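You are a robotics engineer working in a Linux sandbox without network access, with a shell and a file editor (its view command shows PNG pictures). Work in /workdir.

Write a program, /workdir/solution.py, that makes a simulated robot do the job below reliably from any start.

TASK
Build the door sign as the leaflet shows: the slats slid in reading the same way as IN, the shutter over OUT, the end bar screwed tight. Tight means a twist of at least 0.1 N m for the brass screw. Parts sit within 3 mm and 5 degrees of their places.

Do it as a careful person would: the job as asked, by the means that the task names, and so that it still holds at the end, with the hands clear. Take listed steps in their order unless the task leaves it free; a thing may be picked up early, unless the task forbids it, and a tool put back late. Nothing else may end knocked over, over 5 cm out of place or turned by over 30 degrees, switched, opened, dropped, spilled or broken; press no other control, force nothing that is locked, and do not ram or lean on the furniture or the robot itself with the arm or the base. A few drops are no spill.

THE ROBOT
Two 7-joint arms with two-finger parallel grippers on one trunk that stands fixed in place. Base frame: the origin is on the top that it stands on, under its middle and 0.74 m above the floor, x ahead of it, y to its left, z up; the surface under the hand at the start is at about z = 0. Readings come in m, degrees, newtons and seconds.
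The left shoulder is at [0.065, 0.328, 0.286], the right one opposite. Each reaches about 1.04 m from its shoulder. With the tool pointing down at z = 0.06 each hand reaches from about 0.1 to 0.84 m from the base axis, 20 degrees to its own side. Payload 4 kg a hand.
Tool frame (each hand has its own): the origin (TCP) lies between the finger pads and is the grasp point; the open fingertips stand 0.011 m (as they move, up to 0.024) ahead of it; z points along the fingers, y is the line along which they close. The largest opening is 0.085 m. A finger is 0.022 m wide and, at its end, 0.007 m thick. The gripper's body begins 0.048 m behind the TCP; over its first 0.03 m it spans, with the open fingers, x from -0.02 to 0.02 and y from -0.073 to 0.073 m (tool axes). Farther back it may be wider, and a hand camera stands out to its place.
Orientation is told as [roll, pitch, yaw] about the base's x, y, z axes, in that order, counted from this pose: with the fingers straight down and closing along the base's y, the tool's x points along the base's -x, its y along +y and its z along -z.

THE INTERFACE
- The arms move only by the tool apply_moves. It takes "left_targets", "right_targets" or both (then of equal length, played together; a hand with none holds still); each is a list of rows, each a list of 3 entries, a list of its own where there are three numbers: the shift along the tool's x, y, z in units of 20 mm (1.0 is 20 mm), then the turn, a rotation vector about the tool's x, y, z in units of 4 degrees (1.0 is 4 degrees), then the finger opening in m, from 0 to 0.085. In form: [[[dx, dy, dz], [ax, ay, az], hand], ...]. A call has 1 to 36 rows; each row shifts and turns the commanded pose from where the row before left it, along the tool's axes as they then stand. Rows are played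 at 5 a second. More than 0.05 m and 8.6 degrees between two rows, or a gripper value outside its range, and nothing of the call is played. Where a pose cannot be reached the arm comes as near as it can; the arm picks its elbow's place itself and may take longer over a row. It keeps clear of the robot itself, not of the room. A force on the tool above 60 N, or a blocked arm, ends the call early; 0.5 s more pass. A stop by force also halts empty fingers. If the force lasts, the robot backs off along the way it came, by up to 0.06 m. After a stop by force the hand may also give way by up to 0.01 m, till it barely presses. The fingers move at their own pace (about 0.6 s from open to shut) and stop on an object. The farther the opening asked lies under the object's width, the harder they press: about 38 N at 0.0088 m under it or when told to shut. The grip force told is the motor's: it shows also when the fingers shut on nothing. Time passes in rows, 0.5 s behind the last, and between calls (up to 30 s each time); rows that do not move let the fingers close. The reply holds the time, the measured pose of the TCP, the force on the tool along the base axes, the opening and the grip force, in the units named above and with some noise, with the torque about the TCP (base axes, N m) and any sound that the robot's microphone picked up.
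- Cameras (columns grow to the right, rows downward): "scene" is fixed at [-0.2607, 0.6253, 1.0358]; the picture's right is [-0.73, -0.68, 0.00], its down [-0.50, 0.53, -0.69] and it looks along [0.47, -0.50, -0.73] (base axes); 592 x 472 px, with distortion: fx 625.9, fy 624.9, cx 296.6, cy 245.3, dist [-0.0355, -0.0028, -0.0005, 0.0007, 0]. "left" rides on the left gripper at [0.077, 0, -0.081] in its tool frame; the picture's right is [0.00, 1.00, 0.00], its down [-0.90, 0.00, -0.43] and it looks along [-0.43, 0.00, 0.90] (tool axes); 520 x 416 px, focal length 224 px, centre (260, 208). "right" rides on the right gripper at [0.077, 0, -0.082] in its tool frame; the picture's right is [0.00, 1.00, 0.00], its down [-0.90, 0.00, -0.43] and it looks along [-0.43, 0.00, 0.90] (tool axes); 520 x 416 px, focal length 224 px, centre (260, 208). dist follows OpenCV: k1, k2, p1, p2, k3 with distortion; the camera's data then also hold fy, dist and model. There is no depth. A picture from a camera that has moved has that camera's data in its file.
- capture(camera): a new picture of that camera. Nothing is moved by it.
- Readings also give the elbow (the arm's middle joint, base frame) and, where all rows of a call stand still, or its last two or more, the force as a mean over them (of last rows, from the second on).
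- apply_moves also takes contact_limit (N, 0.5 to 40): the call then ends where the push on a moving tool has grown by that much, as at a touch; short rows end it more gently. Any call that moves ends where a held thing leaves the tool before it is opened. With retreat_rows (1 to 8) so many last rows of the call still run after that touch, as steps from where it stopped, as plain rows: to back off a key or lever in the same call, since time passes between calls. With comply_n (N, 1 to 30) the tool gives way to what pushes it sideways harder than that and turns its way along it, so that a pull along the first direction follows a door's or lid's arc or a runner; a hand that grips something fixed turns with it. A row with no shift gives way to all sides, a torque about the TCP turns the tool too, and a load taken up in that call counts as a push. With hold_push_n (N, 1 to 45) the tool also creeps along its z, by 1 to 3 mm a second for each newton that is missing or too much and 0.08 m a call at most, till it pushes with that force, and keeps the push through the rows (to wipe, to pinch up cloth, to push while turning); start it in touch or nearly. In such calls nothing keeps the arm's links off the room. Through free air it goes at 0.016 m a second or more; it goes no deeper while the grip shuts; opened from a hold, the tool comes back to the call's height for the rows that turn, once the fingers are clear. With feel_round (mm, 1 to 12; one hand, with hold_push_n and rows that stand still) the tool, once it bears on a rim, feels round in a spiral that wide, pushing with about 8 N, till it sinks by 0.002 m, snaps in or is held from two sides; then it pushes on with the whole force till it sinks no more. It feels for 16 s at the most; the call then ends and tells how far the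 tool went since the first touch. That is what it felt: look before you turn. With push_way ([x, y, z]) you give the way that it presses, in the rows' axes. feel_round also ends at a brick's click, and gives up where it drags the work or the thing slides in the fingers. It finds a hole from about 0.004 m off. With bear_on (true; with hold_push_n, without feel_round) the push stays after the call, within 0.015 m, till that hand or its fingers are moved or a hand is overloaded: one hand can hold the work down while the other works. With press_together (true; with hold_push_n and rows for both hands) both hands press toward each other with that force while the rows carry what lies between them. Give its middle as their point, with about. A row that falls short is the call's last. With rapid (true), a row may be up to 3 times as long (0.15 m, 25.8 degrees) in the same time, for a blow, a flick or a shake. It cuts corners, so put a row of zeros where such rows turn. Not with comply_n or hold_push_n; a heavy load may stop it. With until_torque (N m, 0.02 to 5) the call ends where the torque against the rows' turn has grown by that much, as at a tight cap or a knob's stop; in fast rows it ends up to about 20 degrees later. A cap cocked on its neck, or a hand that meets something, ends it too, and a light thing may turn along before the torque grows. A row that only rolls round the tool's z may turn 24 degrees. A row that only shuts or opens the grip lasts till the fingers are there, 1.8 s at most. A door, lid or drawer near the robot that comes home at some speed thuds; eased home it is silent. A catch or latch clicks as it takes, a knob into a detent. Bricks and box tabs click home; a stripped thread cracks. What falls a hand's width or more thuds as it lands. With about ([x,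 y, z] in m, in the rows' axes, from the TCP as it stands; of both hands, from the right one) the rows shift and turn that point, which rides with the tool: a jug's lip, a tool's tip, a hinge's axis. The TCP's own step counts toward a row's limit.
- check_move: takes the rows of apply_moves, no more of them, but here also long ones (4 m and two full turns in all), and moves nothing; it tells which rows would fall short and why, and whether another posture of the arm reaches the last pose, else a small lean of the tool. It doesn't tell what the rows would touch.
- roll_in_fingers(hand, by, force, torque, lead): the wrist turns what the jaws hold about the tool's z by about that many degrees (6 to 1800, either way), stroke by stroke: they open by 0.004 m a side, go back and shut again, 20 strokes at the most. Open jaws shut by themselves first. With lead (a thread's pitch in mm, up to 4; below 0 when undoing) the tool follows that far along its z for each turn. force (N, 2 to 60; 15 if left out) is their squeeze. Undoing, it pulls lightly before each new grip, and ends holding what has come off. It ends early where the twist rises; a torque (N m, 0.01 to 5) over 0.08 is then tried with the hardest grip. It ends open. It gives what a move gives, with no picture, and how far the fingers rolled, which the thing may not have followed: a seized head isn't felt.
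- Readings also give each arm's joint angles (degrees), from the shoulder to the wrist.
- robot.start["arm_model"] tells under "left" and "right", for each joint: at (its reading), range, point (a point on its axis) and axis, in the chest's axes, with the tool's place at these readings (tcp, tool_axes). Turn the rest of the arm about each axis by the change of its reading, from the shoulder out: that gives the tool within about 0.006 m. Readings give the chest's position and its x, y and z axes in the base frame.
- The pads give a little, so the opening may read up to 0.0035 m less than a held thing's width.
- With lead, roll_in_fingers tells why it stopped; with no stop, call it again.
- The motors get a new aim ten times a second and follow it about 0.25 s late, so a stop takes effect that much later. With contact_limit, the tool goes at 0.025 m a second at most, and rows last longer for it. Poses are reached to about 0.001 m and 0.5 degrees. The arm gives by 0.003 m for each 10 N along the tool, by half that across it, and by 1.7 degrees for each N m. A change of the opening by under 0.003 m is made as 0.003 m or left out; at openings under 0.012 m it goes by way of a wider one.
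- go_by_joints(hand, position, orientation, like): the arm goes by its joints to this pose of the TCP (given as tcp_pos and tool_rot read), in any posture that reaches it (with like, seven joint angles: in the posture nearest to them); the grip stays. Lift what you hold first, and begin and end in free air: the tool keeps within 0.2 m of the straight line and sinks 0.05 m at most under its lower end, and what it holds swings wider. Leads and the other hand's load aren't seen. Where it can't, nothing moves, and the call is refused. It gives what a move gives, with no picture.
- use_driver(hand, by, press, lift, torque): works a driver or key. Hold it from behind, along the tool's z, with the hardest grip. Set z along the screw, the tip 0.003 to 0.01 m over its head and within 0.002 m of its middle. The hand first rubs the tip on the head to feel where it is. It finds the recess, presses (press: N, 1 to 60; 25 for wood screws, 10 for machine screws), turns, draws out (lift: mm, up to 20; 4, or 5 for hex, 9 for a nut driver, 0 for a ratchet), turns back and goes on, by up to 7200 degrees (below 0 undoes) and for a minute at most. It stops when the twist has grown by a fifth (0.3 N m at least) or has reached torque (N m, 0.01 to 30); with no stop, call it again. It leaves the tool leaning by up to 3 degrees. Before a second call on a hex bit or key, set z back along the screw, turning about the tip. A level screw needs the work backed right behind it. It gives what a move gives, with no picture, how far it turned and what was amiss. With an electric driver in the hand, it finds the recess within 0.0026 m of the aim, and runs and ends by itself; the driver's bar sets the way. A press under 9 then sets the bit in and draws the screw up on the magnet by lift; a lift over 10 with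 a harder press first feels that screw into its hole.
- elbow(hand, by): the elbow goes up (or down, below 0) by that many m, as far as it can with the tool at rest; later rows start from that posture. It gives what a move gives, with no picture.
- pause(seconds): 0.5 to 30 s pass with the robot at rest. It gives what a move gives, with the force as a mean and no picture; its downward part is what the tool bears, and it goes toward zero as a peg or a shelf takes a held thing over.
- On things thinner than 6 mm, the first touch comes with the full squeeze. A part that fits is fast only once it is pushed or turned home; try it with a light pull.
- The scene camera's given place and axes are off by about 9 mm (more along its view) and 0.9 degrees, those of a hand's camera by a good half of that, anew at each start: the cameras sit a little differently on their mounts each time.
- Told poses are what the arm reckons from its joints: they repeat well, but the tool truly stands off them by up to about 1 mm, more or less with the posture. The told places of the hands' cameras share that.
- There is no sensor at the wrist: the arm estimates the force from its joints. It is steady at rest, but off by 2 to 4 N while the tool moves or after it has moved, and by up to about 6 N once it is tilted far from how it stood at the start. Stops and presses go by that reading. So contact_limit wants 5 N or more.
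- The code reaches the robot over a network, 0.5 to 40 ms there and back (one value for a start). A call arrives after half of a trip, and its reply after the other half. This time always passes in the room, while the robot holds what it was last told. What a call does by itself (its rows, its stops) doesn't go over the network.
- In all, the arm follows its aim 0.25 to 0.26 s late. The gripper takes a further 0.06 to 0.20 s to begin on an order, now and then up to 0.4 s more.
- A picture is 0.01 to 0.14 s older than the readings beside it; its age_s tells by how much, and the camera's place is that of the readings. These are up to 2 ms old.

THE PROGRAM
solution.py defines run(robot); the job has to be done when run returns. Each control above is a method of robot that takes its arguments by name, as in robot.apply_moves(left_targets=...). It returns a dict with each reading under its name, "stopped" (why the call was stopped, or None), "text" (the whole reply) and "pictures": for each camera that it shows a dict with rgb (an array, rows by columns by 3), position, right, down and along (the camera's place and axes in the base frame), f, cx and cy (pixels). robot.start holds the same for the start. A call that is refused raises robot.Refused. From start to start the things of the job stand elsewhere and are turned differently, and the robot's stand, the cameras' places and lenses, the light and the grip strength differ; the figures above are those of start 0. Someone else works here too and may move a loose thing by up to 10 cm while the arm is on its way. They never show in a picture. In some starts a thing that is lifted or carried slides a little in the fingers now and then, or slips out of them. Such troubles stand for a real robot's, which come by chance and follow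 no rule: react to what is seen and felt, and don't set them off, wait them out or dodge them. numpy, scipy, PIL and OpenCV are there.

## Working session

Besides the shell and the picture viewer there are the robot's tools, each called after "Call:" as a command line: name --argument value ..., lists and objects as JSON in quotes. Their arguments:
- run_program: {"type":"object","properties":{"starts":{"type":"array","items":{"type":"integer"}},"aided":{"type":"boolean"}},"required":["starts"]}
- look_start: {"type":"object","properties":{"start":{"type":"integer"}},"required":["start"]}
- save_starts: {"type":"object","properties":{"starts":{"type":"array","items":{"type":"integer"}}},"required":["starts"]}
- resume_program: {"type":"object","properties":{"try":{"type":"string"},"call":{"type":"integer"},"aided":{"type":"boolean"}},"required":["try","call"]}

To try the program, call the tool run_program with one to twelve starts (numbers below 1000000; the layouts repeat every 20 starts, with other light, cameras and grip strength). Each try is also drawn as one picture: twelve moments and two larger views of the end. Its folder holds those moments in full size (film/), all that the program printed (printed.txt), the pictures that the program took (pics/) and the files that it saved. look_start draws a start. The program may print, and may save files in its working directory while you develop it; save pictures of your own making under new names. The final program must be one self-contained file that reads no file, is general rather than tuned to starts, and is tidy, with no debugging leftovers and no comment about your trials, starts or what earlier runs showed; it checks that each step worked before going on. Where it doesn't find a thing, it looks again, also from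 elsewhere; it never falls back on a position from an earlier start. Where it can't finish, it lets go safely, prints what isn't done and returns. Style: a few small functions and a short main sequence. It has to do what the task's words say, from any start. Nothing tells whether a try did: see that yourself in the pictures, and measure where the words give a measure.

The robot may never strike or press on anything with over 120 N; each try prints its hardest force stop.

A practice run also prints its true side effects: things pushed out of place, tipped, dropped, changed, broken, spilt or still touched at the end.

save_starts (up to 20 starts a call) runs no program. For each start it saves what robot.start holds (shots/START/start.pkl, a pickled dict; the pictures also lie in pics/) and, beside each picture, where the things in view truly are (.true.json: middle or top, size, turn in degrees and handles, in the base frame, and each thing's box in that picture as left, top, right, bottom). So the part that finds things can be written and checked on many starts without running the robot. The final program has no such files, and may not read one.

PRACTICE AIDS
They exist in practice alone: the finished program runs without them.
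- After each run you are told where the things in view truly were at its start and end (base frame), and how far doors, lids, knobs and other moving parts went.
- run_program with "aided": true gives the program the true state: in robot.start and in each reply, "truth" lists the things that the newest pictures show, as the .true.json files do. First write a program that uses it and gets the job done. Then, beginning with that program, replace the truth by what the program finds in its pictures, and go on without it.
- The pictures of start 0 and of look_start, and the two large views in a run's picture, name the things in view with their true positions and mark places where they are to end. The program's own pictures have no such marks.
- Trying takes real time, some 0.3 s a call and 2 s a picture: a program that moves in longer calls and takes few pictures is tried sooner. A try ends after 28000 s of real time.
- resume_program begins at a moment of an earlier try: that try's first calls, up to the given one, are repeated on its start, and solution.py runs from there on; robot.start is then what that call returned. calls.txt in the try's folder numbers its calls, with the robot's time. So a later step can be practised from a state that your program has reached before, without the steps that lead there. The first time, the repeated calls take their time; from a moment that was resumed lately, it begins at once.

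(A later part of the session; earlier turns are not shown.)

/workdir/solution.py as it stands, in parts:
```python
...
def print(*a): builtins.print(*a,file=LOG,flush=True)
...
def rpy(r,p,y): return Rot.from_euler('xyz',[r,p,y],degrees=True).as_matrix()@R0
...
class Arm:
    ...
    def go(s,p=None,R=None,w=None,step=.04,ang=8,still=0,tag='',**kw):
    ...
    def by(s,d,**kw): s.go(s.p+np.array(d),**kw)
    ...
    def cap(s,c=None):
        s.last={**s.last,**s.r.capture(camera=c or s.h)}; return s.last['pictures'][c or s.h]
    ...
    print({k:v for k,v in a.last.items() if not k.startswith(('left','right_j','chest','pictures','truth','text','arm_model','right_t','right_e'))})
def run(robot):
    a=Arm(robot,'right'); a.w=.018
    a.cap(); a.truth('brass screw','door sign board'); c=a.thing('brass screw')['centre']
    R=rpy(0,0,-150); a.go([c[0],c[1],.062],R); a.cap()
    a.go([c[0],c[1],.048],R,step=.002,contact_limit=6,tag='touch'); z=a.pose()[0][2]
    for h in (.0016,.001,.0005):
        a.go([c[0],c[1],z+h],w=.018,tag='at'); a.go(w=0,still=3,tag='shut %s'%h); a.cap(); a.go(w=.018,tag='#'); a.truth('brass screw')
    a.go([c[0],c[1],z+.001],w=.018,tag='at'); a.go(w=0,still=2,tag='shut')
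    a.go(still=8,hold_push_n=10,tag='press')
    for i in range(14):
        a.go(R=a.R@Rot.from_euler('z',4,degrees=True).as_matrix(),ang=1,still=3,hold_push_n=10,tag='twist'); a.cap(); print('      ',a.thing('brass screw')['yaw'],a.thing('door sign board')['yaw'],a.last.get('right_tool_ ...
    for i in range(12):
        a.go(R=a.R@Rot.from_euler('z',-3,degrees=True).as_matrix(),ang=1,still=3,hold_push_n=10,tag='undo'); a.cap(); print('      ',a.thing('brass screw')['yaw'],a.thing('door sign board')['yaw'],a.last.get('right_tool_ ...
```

```bash
cd /workdir; ls runs/015_start0/pics/*.png | tr '\n' ' '; python - <<'E'
s=open('solution.py').read()
s=s[:s.index('def run(robot)')]+'''def run(robot):
    a=Arm(robot,'right'); a.w=.085
    c=np.array([.2125,.0142,.033])
    a.by([0,0,.03])
    for k,(pitch,d) in enumerate(((-30,.045),(-45,.045),(0,.05))):
        R=rpy(0,pitch,-178); ray=np.array([.35,0,.94]); p=c-R@(np.array([.081,-.0015,-.083])+ray*d)
        if p[2]<.06: p[2]=.06
        a.go(p+[0,0,.05],R); a.go(p,R,contact_limit=6); a.cap(); a.by([0,0,.05])
'''
open('solution.py','w').write(s)
import cv2,numpy as np
ims=[]
for f,(x,y) in (('012_start0/pics/125',(262,260)),('012_start0/pics/128',(262,260)),('012_start0/pics/143',(260,205))):
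    im=cv2.imread(f'runs/{f}_right.png')[y-30:y+30,x-20:x+20]
    ims.append(cv2.resize(im,None,fx=10,fy=10,interpolation=cv2.INTER_LANCZOS4))
cv2.imwrite('/tmp/g.png',np.hstack(ims))
E
```

```text
runs/015_start0/pics/138_right.png runs/015_start0/pics/139_right.png runs/015_start0/pics/141_right.png runs/015_start0/pics/143_right.png runs/015_start0/pics/146_right.png runs/015_start0/pics/149_right.png runs/015_start0/pics/152_right.png runs/015_start0/pics/155_right.png runs/015_start0/pics/158_right.png runs/015_start0/pics/161_right.png runs/015_start0/pics/164_right.png 
```

View /tmp/g.png

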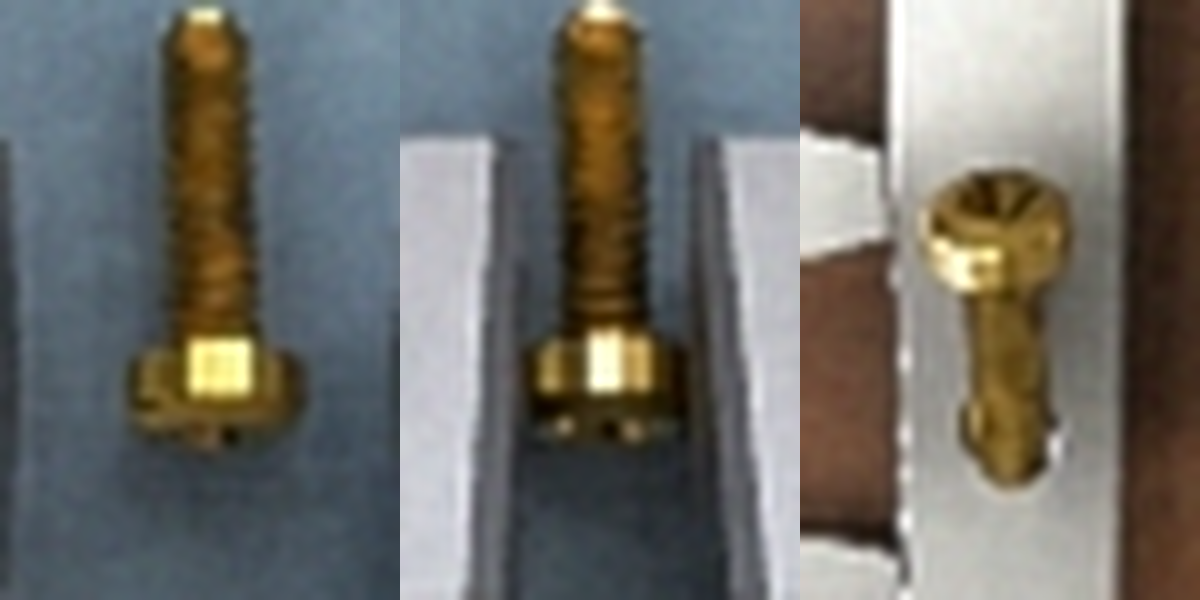

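```bash
cd /workdir
mkdir -p dev; cat > dev/build.sh <<'E'
#!/bin/bash
cd /workdir; cat src.py > solution.py; for h in "$@"; do cat dev/$h.py >> solution.py; done; python -m py_compile solution.py
E
chmod +x dev/build.sh
cat > src.py <<'E'
import cv2
import numpy as np
from scipy.optimize import least_squares
from scipy.spatial.transform import Rotation

UPPER_ARM, FOREARM, HAND, SHOULDER_Z = 0.4208, 0.3143, 0.310, 0.286


def frame(x=0.0, y=0.0, z=0.0, yaw=0.0):
    """A level pose as a 4 x 4 matrix."""
    c, s = np.cos(np.radians(yaw)), np.sin(np.radians(yaw))
    return np.array([[c, -s, 0, x], [s, c, 0, y], [0, 0, 1, z], [0, 0, 0, 1.0]])


def pointing(lean=0.0):
    """The tool pointing down with its camera on the +x side, the fingers leaning that way."""
    c, s = np.cos(np.radians(lean)), np.sin(np.radians(lean))
    return np.array([[c, 0, s, 0], [0, -1, 0, 0], [s, 0, -c, 0], [0, 0, 0, 1.0]])


def moved(pose, points):
    return np.asarray(points) @ pose[:3, :3].T + pose[:3, 3]


def wrap(angle):
    return (angle + 180) % 360 - 180


def bearing(vector):
    return np.degrees(np.arctan2(vector[1], vector[0]))


def heading(pose):
    return bearing(pose[:2, 0])


def fingertip(opening):
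    """How far the fingertips stand ahead of the TCP."""
    return 0.0106 + 0.057 * (np.sqrt(1 - (0.65 - (0.085 - opening) / 0.114) ** 2) - 0.76)


class Arm:
    def __init__(self, robot, side):
        self.robot, self.side = robot, side
        self.sign = 1 if side == "left" else -1
        self.base = np.array(robot.start["arm_model"][side]["point"][0][:2])
        self.note(robot.start)
        self.aim, self.opening = self.pose, 0.085
        camera = robot.start["pictures"][side]
        self.lever = np.array([camera["right"], camera["down"], camera["along"]]) @ (camera["position"] - self.pose[:3, 3])
        self.mount = np.zeros(6)
        self.parked = False

    def note(self, reply):
        self.reply, self.stopped = reply, reply["stopped"]
        self.width = reply[self.side + "_grip_width"]
        self.pose = frame(*reply[self.side + "_tcp_pos"])
        turn = Rotation.from_euler("xyz", reply[self.side + "_tool_rot"], degrees=True)
        self.pose[:3, :3] = turn.as_matrix() @ np.diag([-1.0, 1.0, -1.0])

    def joints(self, pose):
        """Joint angles that reach the pose with the elbow straight up, or None."""
        span = moved(pose, [0, 0, -HAND]) - [*self.base, SHOULDER_Z]
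        length = np.linalg.norm(span)
        if not 0.252 < length < 0.725:
            return None
        elbow = np.arccos((length**2 - UPPER_ARM**2 - FOREARM**2) / (2 * UPPER_ARM * FOREARM))
        shoulder = np.arccos(span[2] / length) - np.arcsin(FOREARM * np.sin(elbow) / length)
        swing = np.arctan2(span[1], span[0])
        wrist = Rotation.from_euler("ZY", [swing, shoulder + elbow]).as_matrix().T @ pose[:3, :3]
        roll, bend = np.arctan2(wrist[1, 2], wrist[0, 2]), np.arccos(np.clip(wrist[2, 2], -1, 1))
        twist = np.arctan2(-wrist[2, 1], wrist[2, 0])
        return np.degrees([swing, shoulder, 0, elbow, roll, bend, twist]) * [-self.sign, 1, 1, 1, self.sign, 1, self.sign]

    def strain(self, *poses):
        """0 where the arm reaches all poses at ease, more towards its limits, inf beyond them."""
        worst = 0.0
        for pose in poses:
            q = self.joints(pose)
            if q is None or not 18 < q[5] < 112 or abs(q[4]) > 95 or abs(q[6]) > 168:
                return np.inf
            worst = max(worst, (abs(q[6]) - 115) / 30, (q[3] - 130) / 20, (35 - q[3]) / 20)
        return worst

    def play(self, poses, **options):
        """Moves through the poses; tells whether the hand got to the last one."""
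        rows = []
        for pose in poses:
            step = np.linalg.inv(self.aim) @ pose
            turn = Rotation.from_matrix(step[:3, :3]).as_rotvec(degrees=True)
            rows.append([(step[:3, 3] / 0.02).tolist(), (turn / 4).tolist(), self.opening])
            self.aim = pose
        for first in range(0, len(rows), 36):
            self.note(self.robot.apply_moves(**{self.side + "_targets": rows[first:first + 36]}, **options))
            if self.stopped:
                break
        miss = np.linalg.inv(self.aim) @ self.pose
        arrived = np.linalg.norm(miss[:3, 3]) < 0.005 and np.trace(miss[:3, :3]) > 2.997
        if self.stopped or not arrived:
            self.aim = self.pose
        return arrived and not self.stopped

    def slide(self, goal, pace=0.03, **options):
        """Goes in a straight line, by at most `pace` metres a row."""
        shift = goal[:3, 3] - self.aim[:3, 3]
        turn = Rotation.from_matrix(self.aim[:3, :3].T @ goal[:3, :3]).as_rotvec()
        count = int(max(np.linalg.norm(shift) / pace, np.linalg.norm(turn) / (4 * pace))) + 1
        poses = []
        for t in np.arange(1, count + 1) / count:
            poses.append(frame(*self.aim[:3, 3] + t * shift))
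            poses[-1][:3, :3] = self.aim[:3, :3] @ Rotation.from_rotvec(t * turn).as_matrix()
        return self.play(poses + [goal], **options)

    def polar(self, pose):
        """Radius, azimuth, height, twist and lean of a tool pose, as seen from the arm's base."""
        out = pose[:2, 3] - self.base
        lean = np.degrees(np.arcsin(pose[2, 0]))
        return np.array([np.linalg.norm(out), bearing(out), pose[2, 3], wrap(heading(pose) - bearing(out)), lean])

    def at(self, radius, azimuth, height, twist, lean=0.0):
        return frame(*self.base, height, azimuth) @ frame(radius, yaw=twist) @ pointing(lean)

    def travel(self, goal):
        """Swings round the base, so that the wrist never has to pass its stop."""
        start, end = self.polar(self.aim), self.polar(goal)
        step = end - start
        length = np.linalg.norm([step[0], np.radians(step[1]) * max(start[0], end[0]), step[2]])
        count = int(max(length / 0.04, np.hypot(step[1] + step[3], step[4]) / 7.5)) + 1
        return self.play([self.at(*start + step * i / count) for i in range(1, count + 1)] + [goal])

    def grip(self, opening):
        self.opening = opening
        return self.play([self.aim])

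    def untangle(self):
        """Goes from the starting posture to one with the elbow up, above the same part of the bench."""
        radius, azimuth = self.polar(self.aim)[:2]
        goal = self.at(min(radius, 0.42), azimuth, 0.33, 0)
        self.note(self.robot.go_by_joints(hand=self.side, position=goal[:3, 3].tolist(), orientation=[0, 0, wrap(azimuth + 180)],
                                          like=self.joints(goal).tolist()))
        self.aim = self.pose

    def park(self):
        """Folds the arm close to its base and swings it aside."""
        if not self.parked:
            radius, azimuth, height, twist, _ = self.polar(self.aim)
            self.opening = 0.045
            self.slide(frame(z=max(0.0, 0.12 - height)) @ self.aim)
            self.travel(self.at(0.28, azimuth, 0.22, 90 * self.sign))
            self.travel(self.at(0.175, azimuth, 0.22, 90 * self.sign))
            self.travel(self.at(0.175, 90 * self.sign, 0.22, 90 * self.sign))
            self.parked = True

    def unpark(self, goal):
        if self.parked:
            azimuth = self.polar(goal)[1]
            self.travel(self.at(0.175, azimuth, 0.22, 90 * self.sign))
            self.travel(self.at(0.28, azimuth, 0.22, 90 * self.sign))
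            self.parked = False
E
cat > dev/collect.py <<'E'

import pickle, builtins
def run(robot):
    LOG=open('log.txt','w'); D=[]; T={}
    def log(*a): builtins.print(*a,file=LOG,flush=True)
    def st(a,tag):
        q=a.joints(a.aim); log(tag,a.side[0],np.round(a.pose[:3,3],3),'q',np.round(a.reply[a.side+'_joint angles']).astype(int),'ik',None if q is None else np.round(q).astype(int),a.reply['time'],a.stopped,[v for k,v in a.reply.items() if 'out of reach' in k])
    def cap(a,tag):
        r=robot.capture(camera=a.side); p=r['pictures'][a.side]
        for t in r['truth']: T[t['name']]=t
        D.append(dict(tag=tag,side=a.side,pic=p,pose=a.pose,width=a.width,truth=r['truth'],reply={k:v for k,v in a.reply.items() if k not in('pictures','truth','text')})); st(a,tag)
    arms=[Arm(robot,'left'),Arm(robot,'right')]
    for t in robot.start['truth']: T[t['name']]=t
    for a in arms:
        st(a,'start'); a.untangle(); st(a,'untangle')
    for a in arms:
        r,az,z,_,_=a.polar(a.aim)
        for tw in (0,-60,-120):
            a.travel(a.at(r,az,.33,-tw*a.sign)); cap(a,'survey')
    for a in arms: a.park(); st(a,'park')
    def pose(n):
        t=T[n]; return frame(*t['centre'][:2],0,t['yaw']+(90 if n=='end bar' else 0))
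    names=[n for n in ('name slat','hours slat','shutter','end bar','brass screw') if n in T]
    done=set()
    for a in arms:
        B=pose('door sign board'); r,az=a.polar(B)[:2]
        for tw,z,lean in ((90,.16,0),(0,.2,0),(-90,.13,0),(-70,.09,-15)) if .2<r<.68 else ():
            g=a.at(r,az,z,tw*a.sign,lean)
            if np.isfinite(a.strain(g)): a.unpark(g); a.travel(g); cap(a,'door sign board')
        for n in names:
            if n in done: continue
            o=[(a.strain(g,frame(z=-.05)@g)+(g[0,0]>.5),f,g) for f in (0,180) for g in [pose(n)@frame(z=.11,yaw=f)@pointing()]]
            c,f,g=min(o,key=lambda v:v[:2])
            if c>1.2 and a.side=='left' or not np.isfinite(c): continue
            done.add(n); a.opening=.045; a.unpark(g); a.travel(frame(z=.03)@g); a.slide(g); cap(a,n); a.slide(frame(z=-.055)@g); cap(a,n); a.slide(frame(z=.03)@g)
        a.park(); st(a,'park')
    pickle.dump(dict(start={k:v for k,v in robot.start.items()},D=D,lever={a.side:a.lever for a in arms}),open('data.pkl','wb'))
E
dev/build.sh collect
```

```text
(no output)
```

Call:
run_program --starts '[0,1,2]' --aided true

```text
start 0: the program ran to its end; ended at 124 s after 80 calls; force stops 0; side effects: none; picture: runs/018_start0/film.png
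truly, at the start (base frame, m): door sign board middle [0.21, 0.083, 0.012], turned -88.0 degrees; name slat middle [0.468, 0.16, 0.006], turned -90.0 degrees; hours slat middle [0.373, 0.062, 0.006], turned 118.0 degrees; shutter middle [0.34, -0.152, 0.011], turned 117.0 degrees; end bar middle [0.478, -0.025, 0.008], turned 7.0 degrees; brass screw middle [0.382, 0.208, 0.004], turned 147.0 degrees; screw holder middle [0.418, -0.135, 0.009], turned -90.0 degrees; leaflet middle [0.632, 0.07, 0.133], turned -90.0 degrees; cross screwdriver middle [0.218, 0.29, 0.015], turned -156.0 degrees; letter c middle [0.441, 0.401, 0.008], turned -104.0 degrees; mug middle [0.65, -0.31, 0.048], turned 130.0 degrees; letter e middle [0.433, 0.48, 0.008], turned -84.0 degrees; letter i middle [0.441, 0.56, 0.008], turned -110.0 degrees
truly, at the end (base frame, m): door sign board middle [0.21, 0.083, 0.012], turned -88.0 degrees; name slat middle [0.468, 0.16, 0.006], turned -90.0 degrees; hours slat middle [0.373, 0.062, 0.006], turned 118.0 degrees; shutter middle [0.34, -0.152, 0.011], turned 117.0 degrees; end bar middle [0.478, -0.025, 0.008], turned 7.0 degrees; brass screw middle [0.382, 0.208, 0.004], turned 147.0 degrees; cross screwdriver middle [0.218, 0.29, 0.015], turned -156.0 degrees; name board middle [0.298, 0.68, 0.013], turned -90.0 degrees; letter e middle [0.433, 0.48, 0.008], turned -84.0 degrees; letter i middle [0.441, 0.56, 0.008], turned -110.0 degrees; letter a middle [0.433, 0.64, 0.008], turned -80.0 degrees; letter c middle [0.441, 0.401, 0.008], turned -104.0 degrees

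start 1: the program ran to its end; ended at 92 s after 66 calls; force stops 0; side effects: none; picture: runs/018_start1/film.png
truly, at the start (base frame, m): door sign board middle [0.157, -0.571, 0.012], turned 113.0 degrees; name slat middle [0.436, -0.445, 0.006], turned -104.0 degrees; hours slat middle [0.306, -0.578, 0.006], turned -82.0 degrees; shutter middle [0.432, -0.586, 0.011], turned -5.0 degrees; end bar middle [0.325, -0.424, 0.008], turned 134.0 degrees; brass screw middle [0.398, -0.844, 0.004], turned -90.0 degrees; letter i middle [0.441, -0.04, 0.008], turned -110.0 degrees; steel parts dish middle [0.64, 0.08, 0.021], turned 90.0 degrees; letter a middle [0.433, 0.04, 0.008], turned -80.0 degrees; insulating tape middle [0.66, -0.09, 0.01], turned 90.0 degrees; letter e middle [0.433, -0.12, 0.008], turned -84.0 degrees; letter m middle [0.441, 0.12, 0.008], turned -95.0 degrees; letter c middle [0.441, -0.199, 0.008], turned -104.0 degrees; screw holder middle [0.418, -0.735, 0.009], turned -90.0 degrees; letter s middle [0.433, 0.2, 0.008], turned -75.0 degrees; name board middle [0.298, 0.08, 0.013], turned -90.0 degrees
truly, at the end (base frame, m): door sign board middle [0.157, -0.571, 0.012], turned 113.0 degrees; name slat middle [0.436, -0.445, 0.006], turned -104.0 degrees; hours slat middle [0.306, -0.578, 0.006], turned -82.0 degrees; shutter middle [0.432, -0.586, 0.011], turned -5.0 degrees; end bar middle [0.325, -0.424, 0.008], turned 134.0 degrees; brass screw middle [0.398, -0.844, 0.004], turned -90.0 degrees; cross screwdriver middle [0.338, -0.293, 0.015], turned 162.0 degrees; letter l middle [0.433, 0.36, 0.008], turned -82.0 degrees

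start 2: the program ran to its end; ended at 129 s after 80 calls; force stops 0; side effects: none; picture: runs/018_start2/film.png
truly, at the start (base frame, m): door sign board middle [0.196, 0.098, 0.012], turned 43.0 degrees; name slat middle [0.377, -0.029, 0.006], turned -132.0 degrees; hours slat middle [0.328, 0.067, 0.006], turned -146.0 degrees; shutter middle [0.08, -0.117, 0.011], turned -76.0 degrees; end bar middle [0.204, -0.158, 0.008], turned -121.0 degrees; brass screw middle [0.008, -0.08, 0.004], turned 68.0 degrees; leaflet middle [0.425, -0.185, 0.133], turned -135.0 degrees; cross screwdriver middle [0.351, 0.273, 0.015], turned 121.0 degrees; letter c middle [0.525, 0.183, 0.008], turned -149.0 degrees; letter e middle [0.575, 0.245, 0.008], turned -129.0 degrees; screw holder middle [0.129, -0.179, 0.009], turned -135.0 degrees; letter i middle [0.637, 0.296, 0.008], turned -155.0 degrees; letter a middle [0.688, 0.358, 0.008], turned -125.0 degrees; insulating tape middle [0.757, 0.106, 0.01], turned 45.0 degrees
truly, at the end (base frame, m): door sign board middle [0.196, 0.098, 0.012], turned 43.0 degrees; name slat middle [0.377, -0.029, 0.006], turned -132.0 degrees; hours slat middle [0.328, 0.067, 0.006], turned -146.0 degrees; shutter middle [0.08, -0.117, 0.011], turned -76.0 degrees; end bar middle [0.204, -0.158, 0.008], turned -121.0 degrees; brass screw middle [0.008, -0.08, 0.004], turned 68.0 degrees; mug middle [0.17, -0.467, 0.048], turned 85.0 degrees; screw holder middle [0.129, -0.179, 0.009], turned -135.0 degrees; cross screwdriver middle [0.351, 0.273, 0.015], turned 121.0 degrees
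```

```bash
cd /workdir; cat runs/018_start2/log.txt | cut -c1-200; python - <<'E'
import pickle,cv2,numpy as np
D=pickle.load(open('runs/018_start2/data.pkl','rb'))['D']
ims=[cv2.resize(d['pic']['rgb'][...,::-1],None,fx=.75,fy=.75,interpolation=cv2.INTER_AREA) for d in D[:12]]
cv2.imwrite('/tmp/g.png',np.vstack([np.hstack(ims[i:i+3]) for i in range(0,12,3)]))
E
```

```text
start l [0.39  0.245 0.322] q [134 -45  68 100  42  97 113] ik [ 15   5   0  99   0  77 165] 0.0 None []
untangle l [0.39  0.244 0.33 ] q [16  4  2 98  0 78  0] ik [15  4  0 98  0 78  0] 6.4 None []
start r [ 0.446 -0.115  0.244] q [  6  25 -34  91  15  68 137] ik [ 29  21   0  92   0  67 151] 0.0 None []
untangle r [ 0.427 -0.126  0.331] q [27 15 -2 84  1 81  0] ik [29 15  0 84  0 81  0] 14.0 None []
survey l [0.39  0.244 0.33 ] q [16  4  2 98  0 78  0] ik [15  5  0 97  0 78  0] 14.9 None []
survey l [0.39  0.245 0.33 ] q [ 18   4   4  98   0  78 -59] ik [ 15   5   0  97   0  78 -60] 17.4 None []
survey l [0.39  0.245 0.33 ] q [  21    4    7   98    0   78 -119] ik [  15    5    0   97    0   78 -120] 19.9 None []
survey r [ 0.427 -0.126  0.329] q [27 15 -2 84  1 80  0] ik [29 15  0 84  0 80  0] 20.8 None []
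survey r [ 0.427 -0.126  0.329] q [ 34  15   7  85  -2  80 -58] ik [ 29  15   0  84   0  80 -60] 23.4 None []
survey r [ 0.427 -0.126  0.33 ] q [  40   15   16   85   -4   80 -116] ik [  29   15    0   84    0   80 -120] 25.9 None []
park l [0.058 0.504 0.221] q [ -29  -22   44  136   17   62 -118] ik [-90 -13   0 135   0  58 -90] 33.8 None []
park r [ 0.058 -0.503  0.219] q [ -16  -28   49  136   23   64 -128] ik [-90 -13   0 135   0  58 -90] 42.0 None []
door sign board l [0.196 0.097 0.16 ] q [ 39   9 -23 129   5  43 -96] ik [ 60   8   0 130   0  42 -90] 49.3 None []
door sign board l [0.197 0.097 0.2  ] q [ 28   5 -34 124   4  52  -4] ik [ 60   3   0 125   0  51   0] 52.6 None []
door sign board l [0.196 0.097 0.131] q [ 23  17 -44 131  20  38  68] ik [ 60  12   0 133   0  35  90] 55.8 None []
door sign board l [0.196 0.097 0.091] q [ 60  25 -18 129  31  40  27] ik [ 74  24   0 130  21  36  38] 57.3 None []
name slat l [ 0.377 -0.029  0.111] q [ 33  38 -25  95  20  51  66] ik [49 35  0 96  0 48 83] 60.3 None []
name slat l [ 0.378 -0.029  0.056] q [ 34  44 -23  98  23  43  64] ik [49 41  0 99  0 40 83] 61.6 None []
hours slat l [0.328 0.066 0.11 ] q [ 23  29 -29 115  21  41  81] ik [ 44  25   0 116   0  38 102] 65.5 None []
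hours slat l [0.327 0.067 0.055] q [ 27  35 -24 118  27  32  76] ik [ 44  32   0 119   0  28 102] 66.6 None []
shutter l [ 0.081 -0.118  0.111] q [ 78  33 -14 102  10  46 -20] ik [ 87  32   0 103   0  45 -11] 71.8 None []
shutter l [ 0.081 -0.118  0.056] q [ 79  39 -12 104  12  38 -22] ik [ 87  38   0 105   0  37 -11] 72.9 None []
end bar l [ 0.205 -0.159  0.111] q [ 47  48 -46  88  38  60 107] ik [ 74  39   0  90   0  52 137] 79.6 None []
end bar l [ 0.204 -0.159  0.055] q [ 49  52 -43  91  41  54 104] ik [ 74  44   0  92   0  44 137] 80.7 None []
brass screw l [ 0.009 -0.081  0.111] q [ 81  31 -23 108  17  44  -1] ik [ 97  29   0 109   0  42  15] 86.7 None []
brass screw l [ 0.009 -0.081  0.056] q [ 84  37 -19 111  20  35  -4] ik [ 97  35   0 112   0  33  15] 87.8 None []
park l [0.059 0.505 0.219] q [ -21  -25   48  136   20   63 -124] ik [-90 -13   0 135   0  58 -90] 100.2 None []
door sign board r [0.197 0.099 0.158] q [ 67  29  -8  98   5  53 -94] ik [ 72  28   0  99   0  53 -90] 108.3 None []
door sign board r [0.197 0.098 0.199] q [ 51  28 -31  95  16  61 -15] ik [72 25  0 95  0 60  0] 111.6 None []
door sign board r [0.197 0.099 0.13 ] q [ 40  42 -51 100  38  58  56] ik [ 72  31   0 101   0  48  90] 115.0 None []
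door sign board r [0.197 0.099 0.089] q [ 59  45 -36  96  42  63  28] ik [81 39  0 97 17 53 50] 116.5 None []
park r [ 0.06  -0.503  0.218] q [ -22  -25   47  136   20   63 -123] ik [-90 -13   0 135   0  58 -90] 129.1 None []
```

View /tmp/g.png

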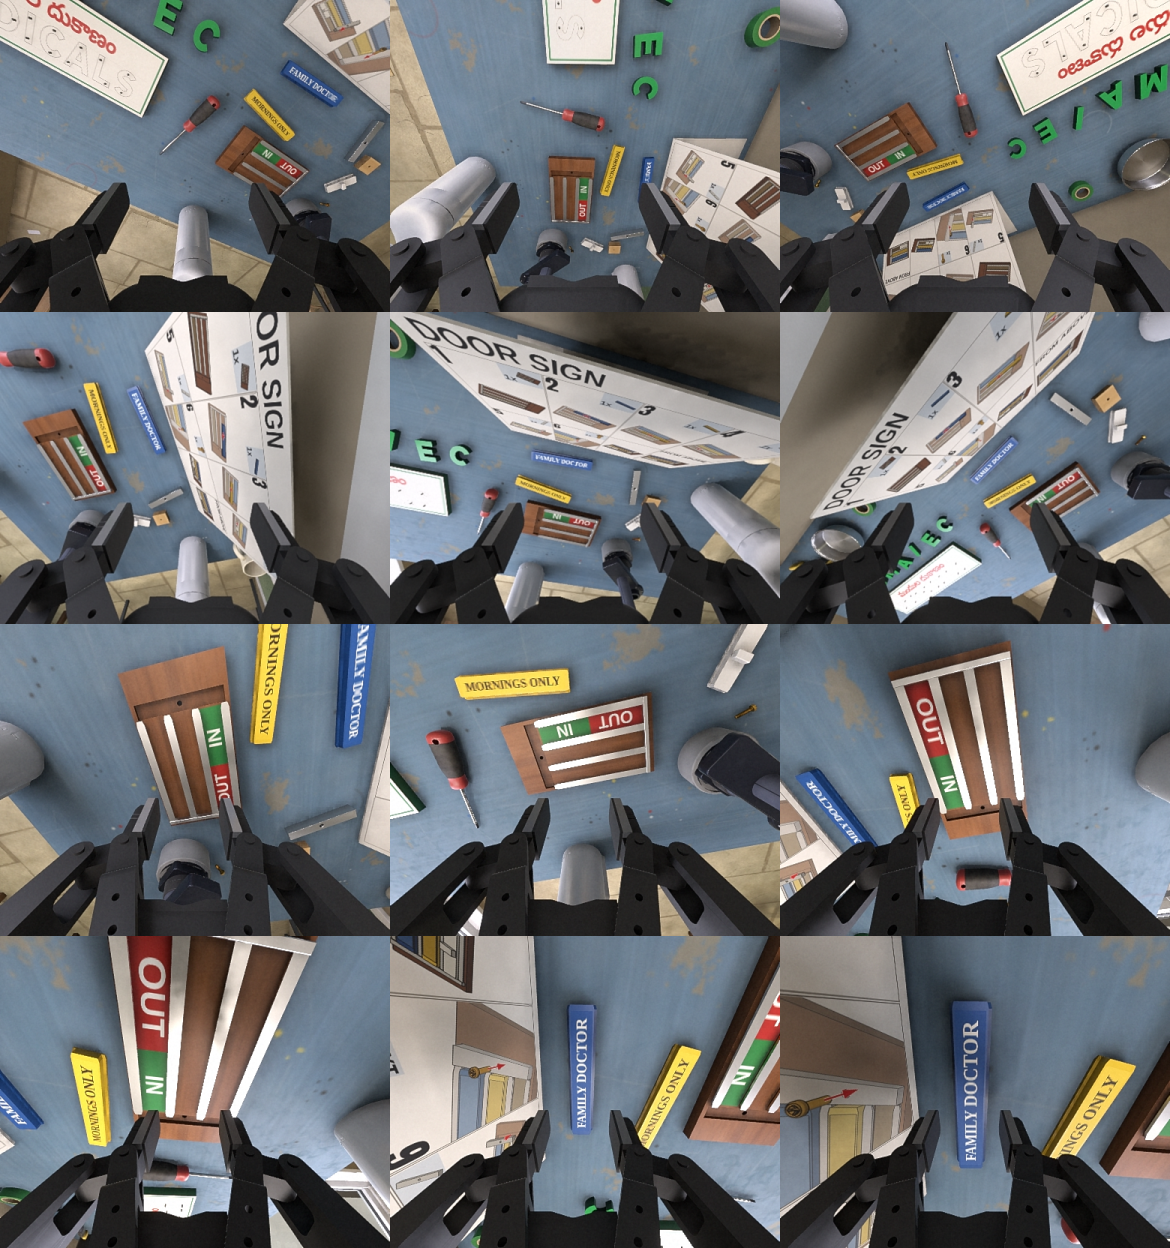

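Call:
run_program --starts '[3,4,5,7,8,9,11,13,15,16,17,18]' --aided true

```text
start 3: the program ran to its end; ended at 135 s after 80 calls; force stops 0; side effects: none; picture: runs/019_start3/film.png
truly, at the start (base frame, m): door sign board middle [0.171, 0.112, 0.012], turned -99.0 degrees; name slat middle [0.422, 0.196, 0.006], turned -89.0 degrees; hours slat middle [0.323, 0.123, 0.006], turned -89.0 degrees; shutter middle [0.401, -0.046, 0.011], turned 158.0 degrees; end bar middle [0.282, -0.24, 0.008], turned -100.0 degrees; brass screw middle [0.324, -0.079, 0.004], turned -169.0 degrees; leaflet middle [0.57, 0.134, 0.133], turned -92.0 degrees; letter c middle [0.391, 0.401, 0.008], turned -104.0 degrees; letter e middle [0.383, 0.48, 0.008], turned -84.0 degrees; screw holder middle [0.368, -0.135, 0.009], turned -90.0 degrees; cross screwdriver middle [0.227, 0.342, 0.015], turned 176.0 degrees; insulating tape middle [0.61, 0.51, 0.01], turned 90.0 degrees; letter i middle [0.391, 0.56, 0.008], turned -110.0 degrees; mug middle [0.6, -0.31, 0.048], turned 130.0 degrees; letter a middle [0.383, 0.64, 0.008], turned -80.0 degrees
truly, at the end (base frame, m): door sign board middle [0.171, 0.112, 0.012], turned -99.0 degrees; name slat middle [0.422, 0.196, 0.006], turned -89.0 degrees; hours slat middle [0.323, 0.123, 0.006], turned -89.0 degrees; shutter middle [0.401, -0.046, 0.011], turned 158.0 degrees; end bar middle [0.282, -0.24, 0.008], turned -100.0 degrees; brass screw middle [0.298, 0.007, 0.004], turned -165.0 degrees

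start 4: the program ran to its end; ended at 127 s after 80 calls; force stops 0; side effects: none; picture: runs/019_start4/film.png
truly, at the start (base frame, m): door sign board middle [0.248, 0.118, 0.012], turned -105.0 degrees; name slat middle [0.471, 0.143, 0.006], turned -94.0 degrees; hours slat middle [0.38, 0.18, 0.006], turned -87.0 degrees; shutter middle [0.264, -0.073, 0.011], turned 113.0 degrees; end bar middle [0.365, -0.112, 0.008], turned -177.0 degrees; brass screw middle [0.352, -0.223, 0.004], turned 44.0 degrees; letter c middle [0.441, 0.401, 0.008], turned -104.0 degrees; screw holder middle [0.418, -0.135, 0.009], turned -90.0 degrees; letter e middle [0.433, 0.48, 0.008], turned -84.0 degrees; leaflet middle [0.626, 0.01, 0.133], turned -91.0 degrees; letter i middle [0.441, 0.56, 0.008], turned -110.0 degrees; insulating tape middle [0.66, 0.51, 0.01], turned 90.0 degrees; cross screwdriver middle [0.234, 0.342, 0.015], turned -144.0 degrees; letter a middle [0.433, 0.64, 0.008], turned -80.0 degrees; steel parts dish middle [0.64, 0.68, 0.021], turned 90.0 degrees
truly, at the end (base frame, m): door sign board middle [0.248, 0.118, 0.012], turned -105.0 degrees; shutter middle [0.264, -0.073, 0.011], turned 113.0 degrees; end bar middle [0.365, -0.112, 0.008], turned -177.0 degrees; brass screw middle [0.352, -0.223, 0.004], turned 44.0 degrees; name board middle [0.298, 0.68, 0.013], turned -90.0 degrees

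start 5: the program ran to its end; ended at 131 s after 81 calls; force stops 0; side effects: none; picture: runs/019_start5/film.png
truly, at the start (base frame, m): door sign board middle [0.158, -0.128, 0.012], turned -79.0 degrees; name slat middle [0.373, 0.074, 0.006], turned -101.0 degrees; hours slat middle [0.189, 0.079, 0.006], turned -46.0 degrees; shutter middle [0.356, -0.141, 0.011], turned -113.0 degrees; end bar middle [0.428, -0.329, 0.008], turned 137.0 degrees; brass screw middle [0.222, -0.299, 0.004], turned 21.0 degrees; leaflet middle [0.568, 0.035, 0.133], turned -93.0 degrees; screw holder middle [0.368, -0.235, 0.009], turned -90.0 degrees; mug middle [0.6, -0.41, 0.048], turned 130.0 degrees; cross screwdriver middle [0.221, 0.203, 0.015], turned 174.0 degrees; letter c middle [0.391, 0.301, 0.008], turned -104.0 degrees
truly, at the end (base frame, m): door sign board middle [0.158, -0.128, 0.012], turned -79.0 degrees; name slat middle [0.373, 0.074, 0.006], turned -101.0 degrees; hours slat middle [0.189, 0.079, 0.006], turned -46.0 degrees; shutter middle [0.356, -0.141, 0.011], turned -113.0 degrees; end bar middle [0.428, -0.329, 0.008], turned 137.0 degrees; brass screw middle [0.222, -0.299, 0.004], turned 21.0 degrees; name board middle [0.248, 0.58, 0.013], turned -90.0 degrees; letter a middle [0.383, 0.54, 0.008], turned -80.0 degrees; letter i middle [0.391, 0.46, 0.008], turned -110.0 degrees; cross screwdriver middle [0.221, 0.203, 0.015], turned 174.0 degrees; letter e middle [0.383, 0.38, 0.008], turned -84.0 degrees; letter m middle [0.391, 0.62, 0.008], turned -95.0 degrees; letter s middle [0.383, 0.7, 0.008], turned -75.0 degrees; letter c middle [0.391, 0.301, 0.008], turned -104.0 degrees

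start 7: the program ran to its end; ended at 131 s after 80 calls; force stops 0; side effects: none; picture: runs/019_start7/film.png
truly, at the start (base frame, m): door sign board middle [0.194, 0.005, 0.012], turned -113.0 degrees; name slat middle [0.408, 0.035, 0.006], turned -92.0 degrees; hours slat middle [0.355, -0.053, 0.006], turned -90.0 degrees; shutter middle [0.463, -0.299, 0.011], turned -94.0 degrees; end bar middle [0.159, -0.2, 0.008], turned 15.0 degrees; brass screw middle [0.329, -0.178, 0.004], turned 157.0 degrees; leaflet middle [0.582, -0.03, 0.133], turned -90.0 degrees; mug middle [0.6, -0.41, 0.048], turned 130.0 degrees; screw holder middle [0.368, -0.235, 0.009], turned -90.0 degrees; letter c middle [0.391, 0.301, 0.008], turned -104.0 degrees; cross screwdriver middle [0.231, 0.215, 0.015], turned 158.0 degrees; letter e middle [0.383, 0.38, 0.008], turned -84.0 degrees; insulating tape middle [0.61, 0.41, 0.01], turned 90.0 degrees
truly, at the end (base frame, m): door sign board middle [0.194, 0.005, 0.012], turned -113.0 degrees; name slat middle [0.408, 0.035, 0.006], turned -92.0 degrees; hours slat middle [0.355, -0.053, 0.006], turned -90.0 degrees; shutter middle [0.463, -0.299, 0.011], turned -94.0 degrees; end bar middle [0.159, -0.2, 0.008], turned 15.0 degrees; brass screw middle [0.329, -0.178, 0.004], turned 157.0 degrees; name board middle [0.248, 0.58, 0.013], turned -90.0 degrees; letter i middle [0.391, 0.46, 0.008], turned -110.0 degrees; cross screwdriver middle [0.231, 0.215, 0.015], turned 158.0 degrees; letter e middle [0.383, 0.38, 0.008], turned -84.0 degrees; letter c middle [0.391, 0.301, 0.008], turned -104.0 degrees

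start 8: the program ran to its end; ended at 127 s after 80 calls; force stops 0; side effects: none; picture: runs/019_start8/film.png
truly, at the start (base frame, m): door sign board middle [0.237, 0.114, 0.012], turned -44.0 degrees; name slat middle [0.489, 0.055, 0.006], turned 87.0 degrees; hours slat middle [0.431, 0.213, 0.006], turned -93.0 degrees; shutter middle [0.178, -0.135, 0.011], turned 107.0 degrees; end bar middle [0.327, -0.24, 0.008], turned -143.0 degrees; brass screw middle [0.404, -0.043, 0.004], turned -77.0 degrees; leaflet middle [0.635, 0.096, 0.133], turned -90.0 degrees; letter c middle [0.441, 0.401, 0.008], turned -104.0 degrees; screw holder middle [0.418, -0.135, 0.009], turned -90.0 degrees; cross screwdriver middle [0.268, 0.346, 0.015], turned -145.0 degrees; letter e middle [0.433, 0.48, 0.008], turned -84.0 degrees; letter i middle [0.441, 0.56, 0.008], turned -110.0 degrees; insulating tape middle [0.66, 0.51, 0.01], turned 90.0 degrees; mug middle [0.65, -0.31, 0.048], turned 130.0 degrees
truly, at the end (base frame, m): door sign board middle [0.237, 0.114, 0.012], turned -44.0 degrees; name slat middle [0.489, 0.055, 0.006], turned 87.0 degrees; hours slat middle [0.431, 0.213, 0.006], turned -93.0 degrees; shutter middle [0.178, -0.135, 0.011], turned 107.0 degrees; end bar middle [0.327, -0.24, 0.008], turned -143.0 degrees; brass screw middle [0.404, -0.043, 0.004], turned -77.0 degrees; cross screwdriver middle [0.268, 0.346, 0.015], turned -145.0 degrees; letter e middle [0.433, 0.48, 0.008], turned -84.0 degrees; letter c middle [0.441, 0.401, 0.008], turned -104.0 degrees

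start 9: the program ran to its end; ended at 131 s after 80 calls; force stops 0; side effects: none; picture: runs/019_start9/film.png
truly, at the start (base frame, m): door sign board middle [0.2, 0.006, 0.012], turned 59.0 degrees; name slat middle [0.465, 0.142, 0.006], turned 104.0 degrees; hours slat middle [0.383, 0.068, 0.006], turned -89.0 degrees; shutter middle [0.28, -0.307, 0.011], turned 117.0 degrees; end bar middle [0.48, -0.132, 0.008], turned 12.0 degrees; brass screw middle [0.442, 0.002, 0.004], turned 28.0 degrees; mug middle [0.65, -0.36, 0.048], turned 130.0 degrees; cross screwdriver middle [0.295, 0.234, 0.015], turned 180.0 degrees; leaflet middle [0.632, 0.02, 0.133], turned -90.0 degrees; screw holder middle [0.418, -0.185, 0.009], turned -90.0 degrees; letter c middle [0.441, 0.351, 0.008], turned -104.0 degrees; light switch rocker middle [0.736, -0.35, 0.553], turned to 7.0 degrees (shut -7.0, open 7.0); letter e middle [0.433, 0.43, 0.008], turned -84.0 degrees; letter i middle [0.441, 0.51, 0.008], turned -110.0 degrees
truly, at the end (base frame, m): door sign board middle [0.2, 0.006, 0.012], turned 59.0 degrees; name slat middle [0.47, 0.079, 0.006], turned 106.0 degrees; hours slat middle [0.383, 0.068, 0.006], turned -89.0 degrees; shutter middle [0.28, -0.307, 0.011], turned 117.0 degrees; end bar middle [0.48, -0.132, 0.008], turned 12.0 degrees; brass screw middle [0.442, 0.002, 0.004], turned 28.0 degrees; name board middle [0.298, 0.63, 0.013], turned -90.0 degrees; letter e middle [0.433, 0.43, 0.008], turned -84.0 degrees; letter i middle [0.441, 0.51, 0.008], turned -110.0 degrees
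truly, parts that move: light switch rocker turns from -7 (shut) to 7 (open) degrees: 7 at the start, 7 to 7 on the way, 7 at the end

start 11: the program ran to its end; ended at 128 s after 80 calls; force stops 0; side effects: none; picture: runs/019_start11/film.png
truly, at the start (base frame, m): door sign board middle [0.243, 0.131, 0.012], turned -104.0 degrees; name slat middle [0.462, 0.129, 0.006], turned -86.0 degrees; hours slat middle [0.373, 0.165, 0.006], turned -99.0 degrees; shutter middle [0.307, -0.108, 0.011], turned -82.0 degrees; end bar middle [0.335, -0.227, 0.008], turned 145.0 degrees; brass screw middle [0.543, -0.194, 0.004], turned 66.0 degrees; cross screwdriver middle [0.381, 0.303, 0.015], turned 178.0 degrees; screw holder middle [0.418, -0.135, 0.009], turned -90.0 degrees; letter c middle [0.441, 0.401, 0.008], turned -104.0 degrees; leaflet middle [0.623, 0.075, 0.133], turned -92.0 degrees; letter e middle [0.433, 0.48, 0.008], turned -84.0 degrees; letter i middle [0.441, 0.56, 0.008], turned -110.0 degrees; mug middle [0.65, -0.31, 0.048], turned 130.0 degrees; insulating tape middle [0.66, 0.51, 0.01], turned 90.0 degrees
truly, at the end (base frame, m): door sign board middle [0.243, 0.131, 0.012], turned -104.0 degrees; name slat middle [0.462, 0.129, 0.006], turned -86.0 degrees; hours slat middle [0.373, 0.165, 0.006], turned -99.0 degrees; shutter middle [0.307, -0.108, 0.011], turned -82.0 degrees; end bar middle [0.335, -0.227, 0.008], turned 145.0 degrees; brass screw middle [0.543, -0.194, 0.004], turned 66.0 degrees; name board middle [0.298, 0.68, 0.013], turned -90.0 degrees; letter e middle [0.433, 0.48, 0.008], turned -84.0 degrees; cross screwdriver middle [0.381, 0.303, 0.015], turned 178.0 degrees; letter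 c middle [0.441, 0.401, 0.008], turned -104.0 degrees

start 13: the program ran to its end; ended at 126 s after 80 calls; force stops 0; side effects: none; picture: runs/019_start13/film.png
truly, at the start (base frame, m): door sign board middle [0.28, 0.14, 0.012], turned -88.0 degrees; name slat middle [0.485, 0.167, 0.006], turned 100.0 degrees; hours slat middle [0.41, 0.181, 0.006], turned -95.0 degrees; shutter middle [0.262, -0.028, 0.011], turned 26.0 degrees; end bar middle [0.427, 0.033, 0.008], turned -78.0 degrees; brass screw middle [0.416, -0.038, 0.004], turned 159.0 degrees; screw holder middle [0.418, -0.135, 0.009], turned -90.0 degrees; letter c middle [0.441, 0.401, 0.008], turned -104.0 degrees; cross screwdriver middle [0.312, 0.301, 0.015], turned 177.0 degrees; leaflet middle [0.632, 0.07, 0.133], turned -90.0 degrees; letter e middle [0.433, 0.48, 0.008], turned -84.0 degrees; letter i middle [0.441, 0.56, 0.008], turned -110.0 degrees; letter a middle [0.433, 0.64, 0.008], turned -80.0 degrees; insulating tape middle [0.66, 0.51, 0.01], turned 90.0 degrees; name board middle [0.298, 0.68, 0.013], turned -90.0 degrees
truly, at the end (base frame, m): door sign board middle [0.28, 0.14, 0.012], turned -88.0 degrees; name slat middle [0.485, 0.167, 0.006], turned 100.0 degrees; hours slat middle [0.41, 0.181, 0.006], turned -95.0 degrees; shutter middle [0.262, -0.028, 0.011], turned 26.0 degrees; end bar middle [0.427, 0.033, 0.008], turned -78.0 degrees; brass screw middle [0.416, -0.038, 0.004], turned 159.0 degrees; name board middle [0.298, 0.68, 0.013], turned -90.0 degrees; cross screwdriver middle [0.312, 0.301, 0.015], turned 177.0 degrees; letter e middle [0.433, 0.48, 0.008], turned -84.0 degrees; letter i middle [0.441, 0.56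, 0.008], turned -110.0 degrees; letter a middle [0.433, 0.64, 0.008], turned -80.0 degrees; letter c middle [0.441, 0.401, 0.008], turned -104.0 degrees

start 15: the program ran to its end; ended at 131 s after 80 calls; force stops 0; side effects: none; picture: runs/019_start15/film.png
truly, at the start (base frame, m): door sign board middle [0.224, 0.078, 0.012], turned 8.0 degrees; name slat middle [0.478, 0.155, 0.006], turned -92.0 degrees; hours slat middle [0.41, 0.179, 0.006], turned -85.0 degrees; shutter middle [0.2, -0.055, 0.011], turned 170.0 degrees; end bar middle [0.245, -0.205, 0.008], turned 25.0 degrees; brass screw middle [0.317, -0.045, 0.004], turned 71.0 degrees; letter c middle [0.441, 0.401, 0.008], turned -104.0 degrees; leaflet middle [0.621, 0.033, 0.133], turned -89.0 degrees; screw holder middle [0.418, -0.135, 0.009], turned -90.0 degrees; letter e middle [0.433, 0.48, 0.008], turned -84.0 degrees; cross screwdriver middle [0.271, 0.269, 0.015], turned -155.0 degrees; insulating tape middle [0.66, 0.51, 0.01], turned 90.0 degrees; letter i middle [0.441, 0.56, 0.008], turned -110.0 degrees; mug middle [0.65, -0.31, 0.048], turned 130.0 degrees; letter a middle [0.433, 0.64, 0.008], turned -80.0 degrees
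truly, at the end (base frame, m): door sign board middle [0.224, 0.078, 0.012], turned 8.0 degrees; name slat middle [0.478, 0.155, 0.006], turned -92.0 degrees; hours slat middle [0.41, 0.179, 0.006], turned -85.0 degrees; shutter middle [0.2, -0.055, 0.011], turned 170.0 degrees; end bar middle [0.245, -0.205, 0.008], turned 25.0 degrees; brass screw middle [0.317, -0.045, 0.004], turned 71.0 degrees; name board middle [0.298, 0.68, 0.013], turned -90.0 degrees; cross screwdriver middle [0.271, 0.269, 0.015], turned -155.0 degrees; letter e middle [0.433, 0.48, 0.008], turned -84.0 degrees; letter c middle [0.441, 0.401, 0.008], turned -104.0 degrees

start 16: the program ran to its end; ended at 132 s after 80 calls; force stops 0; side effects: none; picture: runs/019_start16/film.png
truly, at the start (base frame, m): door sign board middle [0.262, 0.093, 0.012], turned 89.0 degrees; name slat middle [0.434, -0.073, 0.006], turned -45.0 degrees; hours slat middle [0.39, 0.181, 0.006], turned -76.0 degrees; shutter middle [0.31, -0.319, 0.011], turned -63.0 degrees; end bar middle [0.291, -0.16, 0.008], turned 134.0 degrees; brass screw middle [0.267, -0.048, 0.004], turned -94.0 degrees; letter c middle [0.441, 0.351, 0.008], turned -104.0 degrees; letter e middle [0.433, 0.43, 0.008], turned -84.0 degrees; insulating tape middle [0.66, 0.46, 0.01], turned 90.0 degrees; letter i middle [0.441, 0.51, 0.008], turned -110.0 degrees; leaflet middle [0.631, 0.031, 0.133], turned -89.0 degrees; screw holder middle [0.418, -0.185, 0.009], turned -90.0 degrees; letter a middle [0.433, 0.59, 0.008], turned -80.0 degrees; steel parts dish middle [0.64, 0.63, 0.021], turned 90.0 degrees; cross screwdriver middle [0.264, 0.299, 0.015], turned -179.0 degrees; letter m middle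 [0.441, 0.67, 0.008], turned -95.0 degrees
truly, at the end (base frame, m): door sign board middle [0.262, 0.093, 0.012], turned 89.0 degrees; name slat middle [0.414, 0.023, 0.006], turned -45.0 degrees; hours slat middle [0.39, 0.181, 0.006], turned -76.0 degrees; shutter middle [0.31, -0.319, 0.011], turned -63.0 degrees; end bar middle [0.291, -0.16, 0.008], turned 134.0 degrees; brass screw middle [0.267, -0.048, 0.004], turned -94.0 degrees; name board middle [0.298, 0.63, 0.013], turned -90.0 degrees; cross screwdriver middle [0.264, 0.299, 0.015], turned -179.0 degrees; letter e middle [0.433, 0.43, 0.008], turned -84.0 degrees; letter i middle [0.441, 0.51, 0.008], turned -110.0 degrees

start 17: the program ran to its end; ended at 128 s after 80 calls; force stops 0; side effects: none; picture: runs/019_start17/film.png
truly, at the start (base frame, m): door sign board middle [0.213, 0.015, 0.012], turned 95.0 degrees; name slat middle [0.412, 0.131, 0.006], turned -94.0 degrees; hours slat middle [0.336, 0.038, 0.006], turned -92.0 degrees; shutter middle [0.485, -0.266, 0.011], turned -92.0 degrees; end bar middle [0.422, -0.042, 0.008], turned -178.0 degrees; brass screw middle [0.19, -0.214, 0.004], turned -155.0 degrees; leaflet middle [0.565, 0.085, 0.133], turned -86.0 degrees; screw holder middle [0.368, -0.185, 0.009], turned -90.0 degrees; letter c middle [0.391, 0.351, 0.008], turned -104.0 degrees; cross screwdriver middle [0.278, 0.261, 0.015], turned 177.0 degrees; letter e middle [0.383, 0.43, 0.008], turned -84.0 degrees; mug middle [0.6, -0.36, 0.048], turned 130.0 degrees; insulating tape middle [0.61, 0.46, 0.01], turned 90.0 degrees; letter i middle [0.391, 0.51, 0.008], turned -110.0 degrees
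truly, at the end (base frame, m): door sign board middle [0.213, 0.015, 0.012], turned 95.0 degrees; name slat middle [0.412, 0.131, 0.006], turned -94.0 degrees; hours slat middle [0.336, 0.038, 0.006], turned -92.0 degrees; shutter middle [0.485, -0.266, 0.011], turned -92.0 degrees; end bar middle [0.422, -0.042, 0.008], turned -178.0 degrees; brass screw middle [0.19, -0.214, 0.004], turned -155.0 degrees; name board middle [0.248, 0.63, 0.013], turned -90.0 degrees; letter e middle [0.383, 0.43, 0.008], turned -84.0 degrees; letter i middle [0.391, 0.51, 0.008], turned -110.0 degrees; cross screwdriver middle [0.278, 0.261, 0.015], turned 177.0 degrees; letter c middle [0.391, 0.351, 0.008], turned -104.0 degrees

start 18: the program ran to its end; ended at 131 s after 80 calls; force stops 0; side effects: none; picture: runs/019_start18/film.png
truly, at the start (base frame, m): door sign board middle [0.179, 0.124, 0.012], turned 85.0 degrees; name slat middle [0.449, 0.158, 0.006], turned -126.0 degrees; hours slat middle [0.315, -0.001, 0.006], turned -78.0 degrees; shutter middle [0.453, -0.221, 0.011], turned 106.0 degrees; end bar middle [0.463, -0.026, 0.008], turned -175.0 degrees; brass screw middle [0.336, -0.193, 0.004], turned -100.0 degrees; screw holder middle [0.418, -0.135, 0.009], turned -90.0 degrees; leaflet middle [0.632, 0.07, 0.133], turned -90.0 degrees; letter c middle [0.441, 0.401, 0.008], turned -104.0 degrees; cross screwdriver middle [0.32, 0.295, 0.015], turned 176.0 degrees; letter e middle [0.433, 0.48, 0.008], turned -84.0 degrees; mug middle [0.65, -0.31, 0.048], turned 130.0 degrees; letter i middle [0.441, 0.56, 0.008], turned -110.0 degrees; insulating tape middle [0.66, 0.51, 0.01], turned 90.0 degrees
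truly, at the end (base frame, m): door sign board middle [0.179, 0.124, 0.012], turned 85.0 degrees; name slat middle [0.449, 0.158, 0.006], turned -126.0 degrees; hours slat middle [0.315, -0.001, 0.006], turned -78.0 degrees; shutter middle [0.453, -0.221, 0.011], turned 106.0 degrees; end bar middle [0.463, -0.026, 0.008], turned -175.0 degrees; brass screw middle [0.336, -0.193, 0.004], turned -100.0 degrees; name board middle [0.298, 0.68, 0.013], turned -90.0 degrees; cross screwdriver middle [0.32, 0.295, 0.015], turned 176.0 degrees; letter e middle [0.433, 0.48, 0.008], turned -84.0 degrees; letter i middle [0.441, 0.56, 0.008], turned -110.0 degrees; letter a middle [0.433, 0.64, 0.008], turned -80.0 degrees; letter c middle [0.441, 0.401, 0.008], turned -104.0 degrees
```

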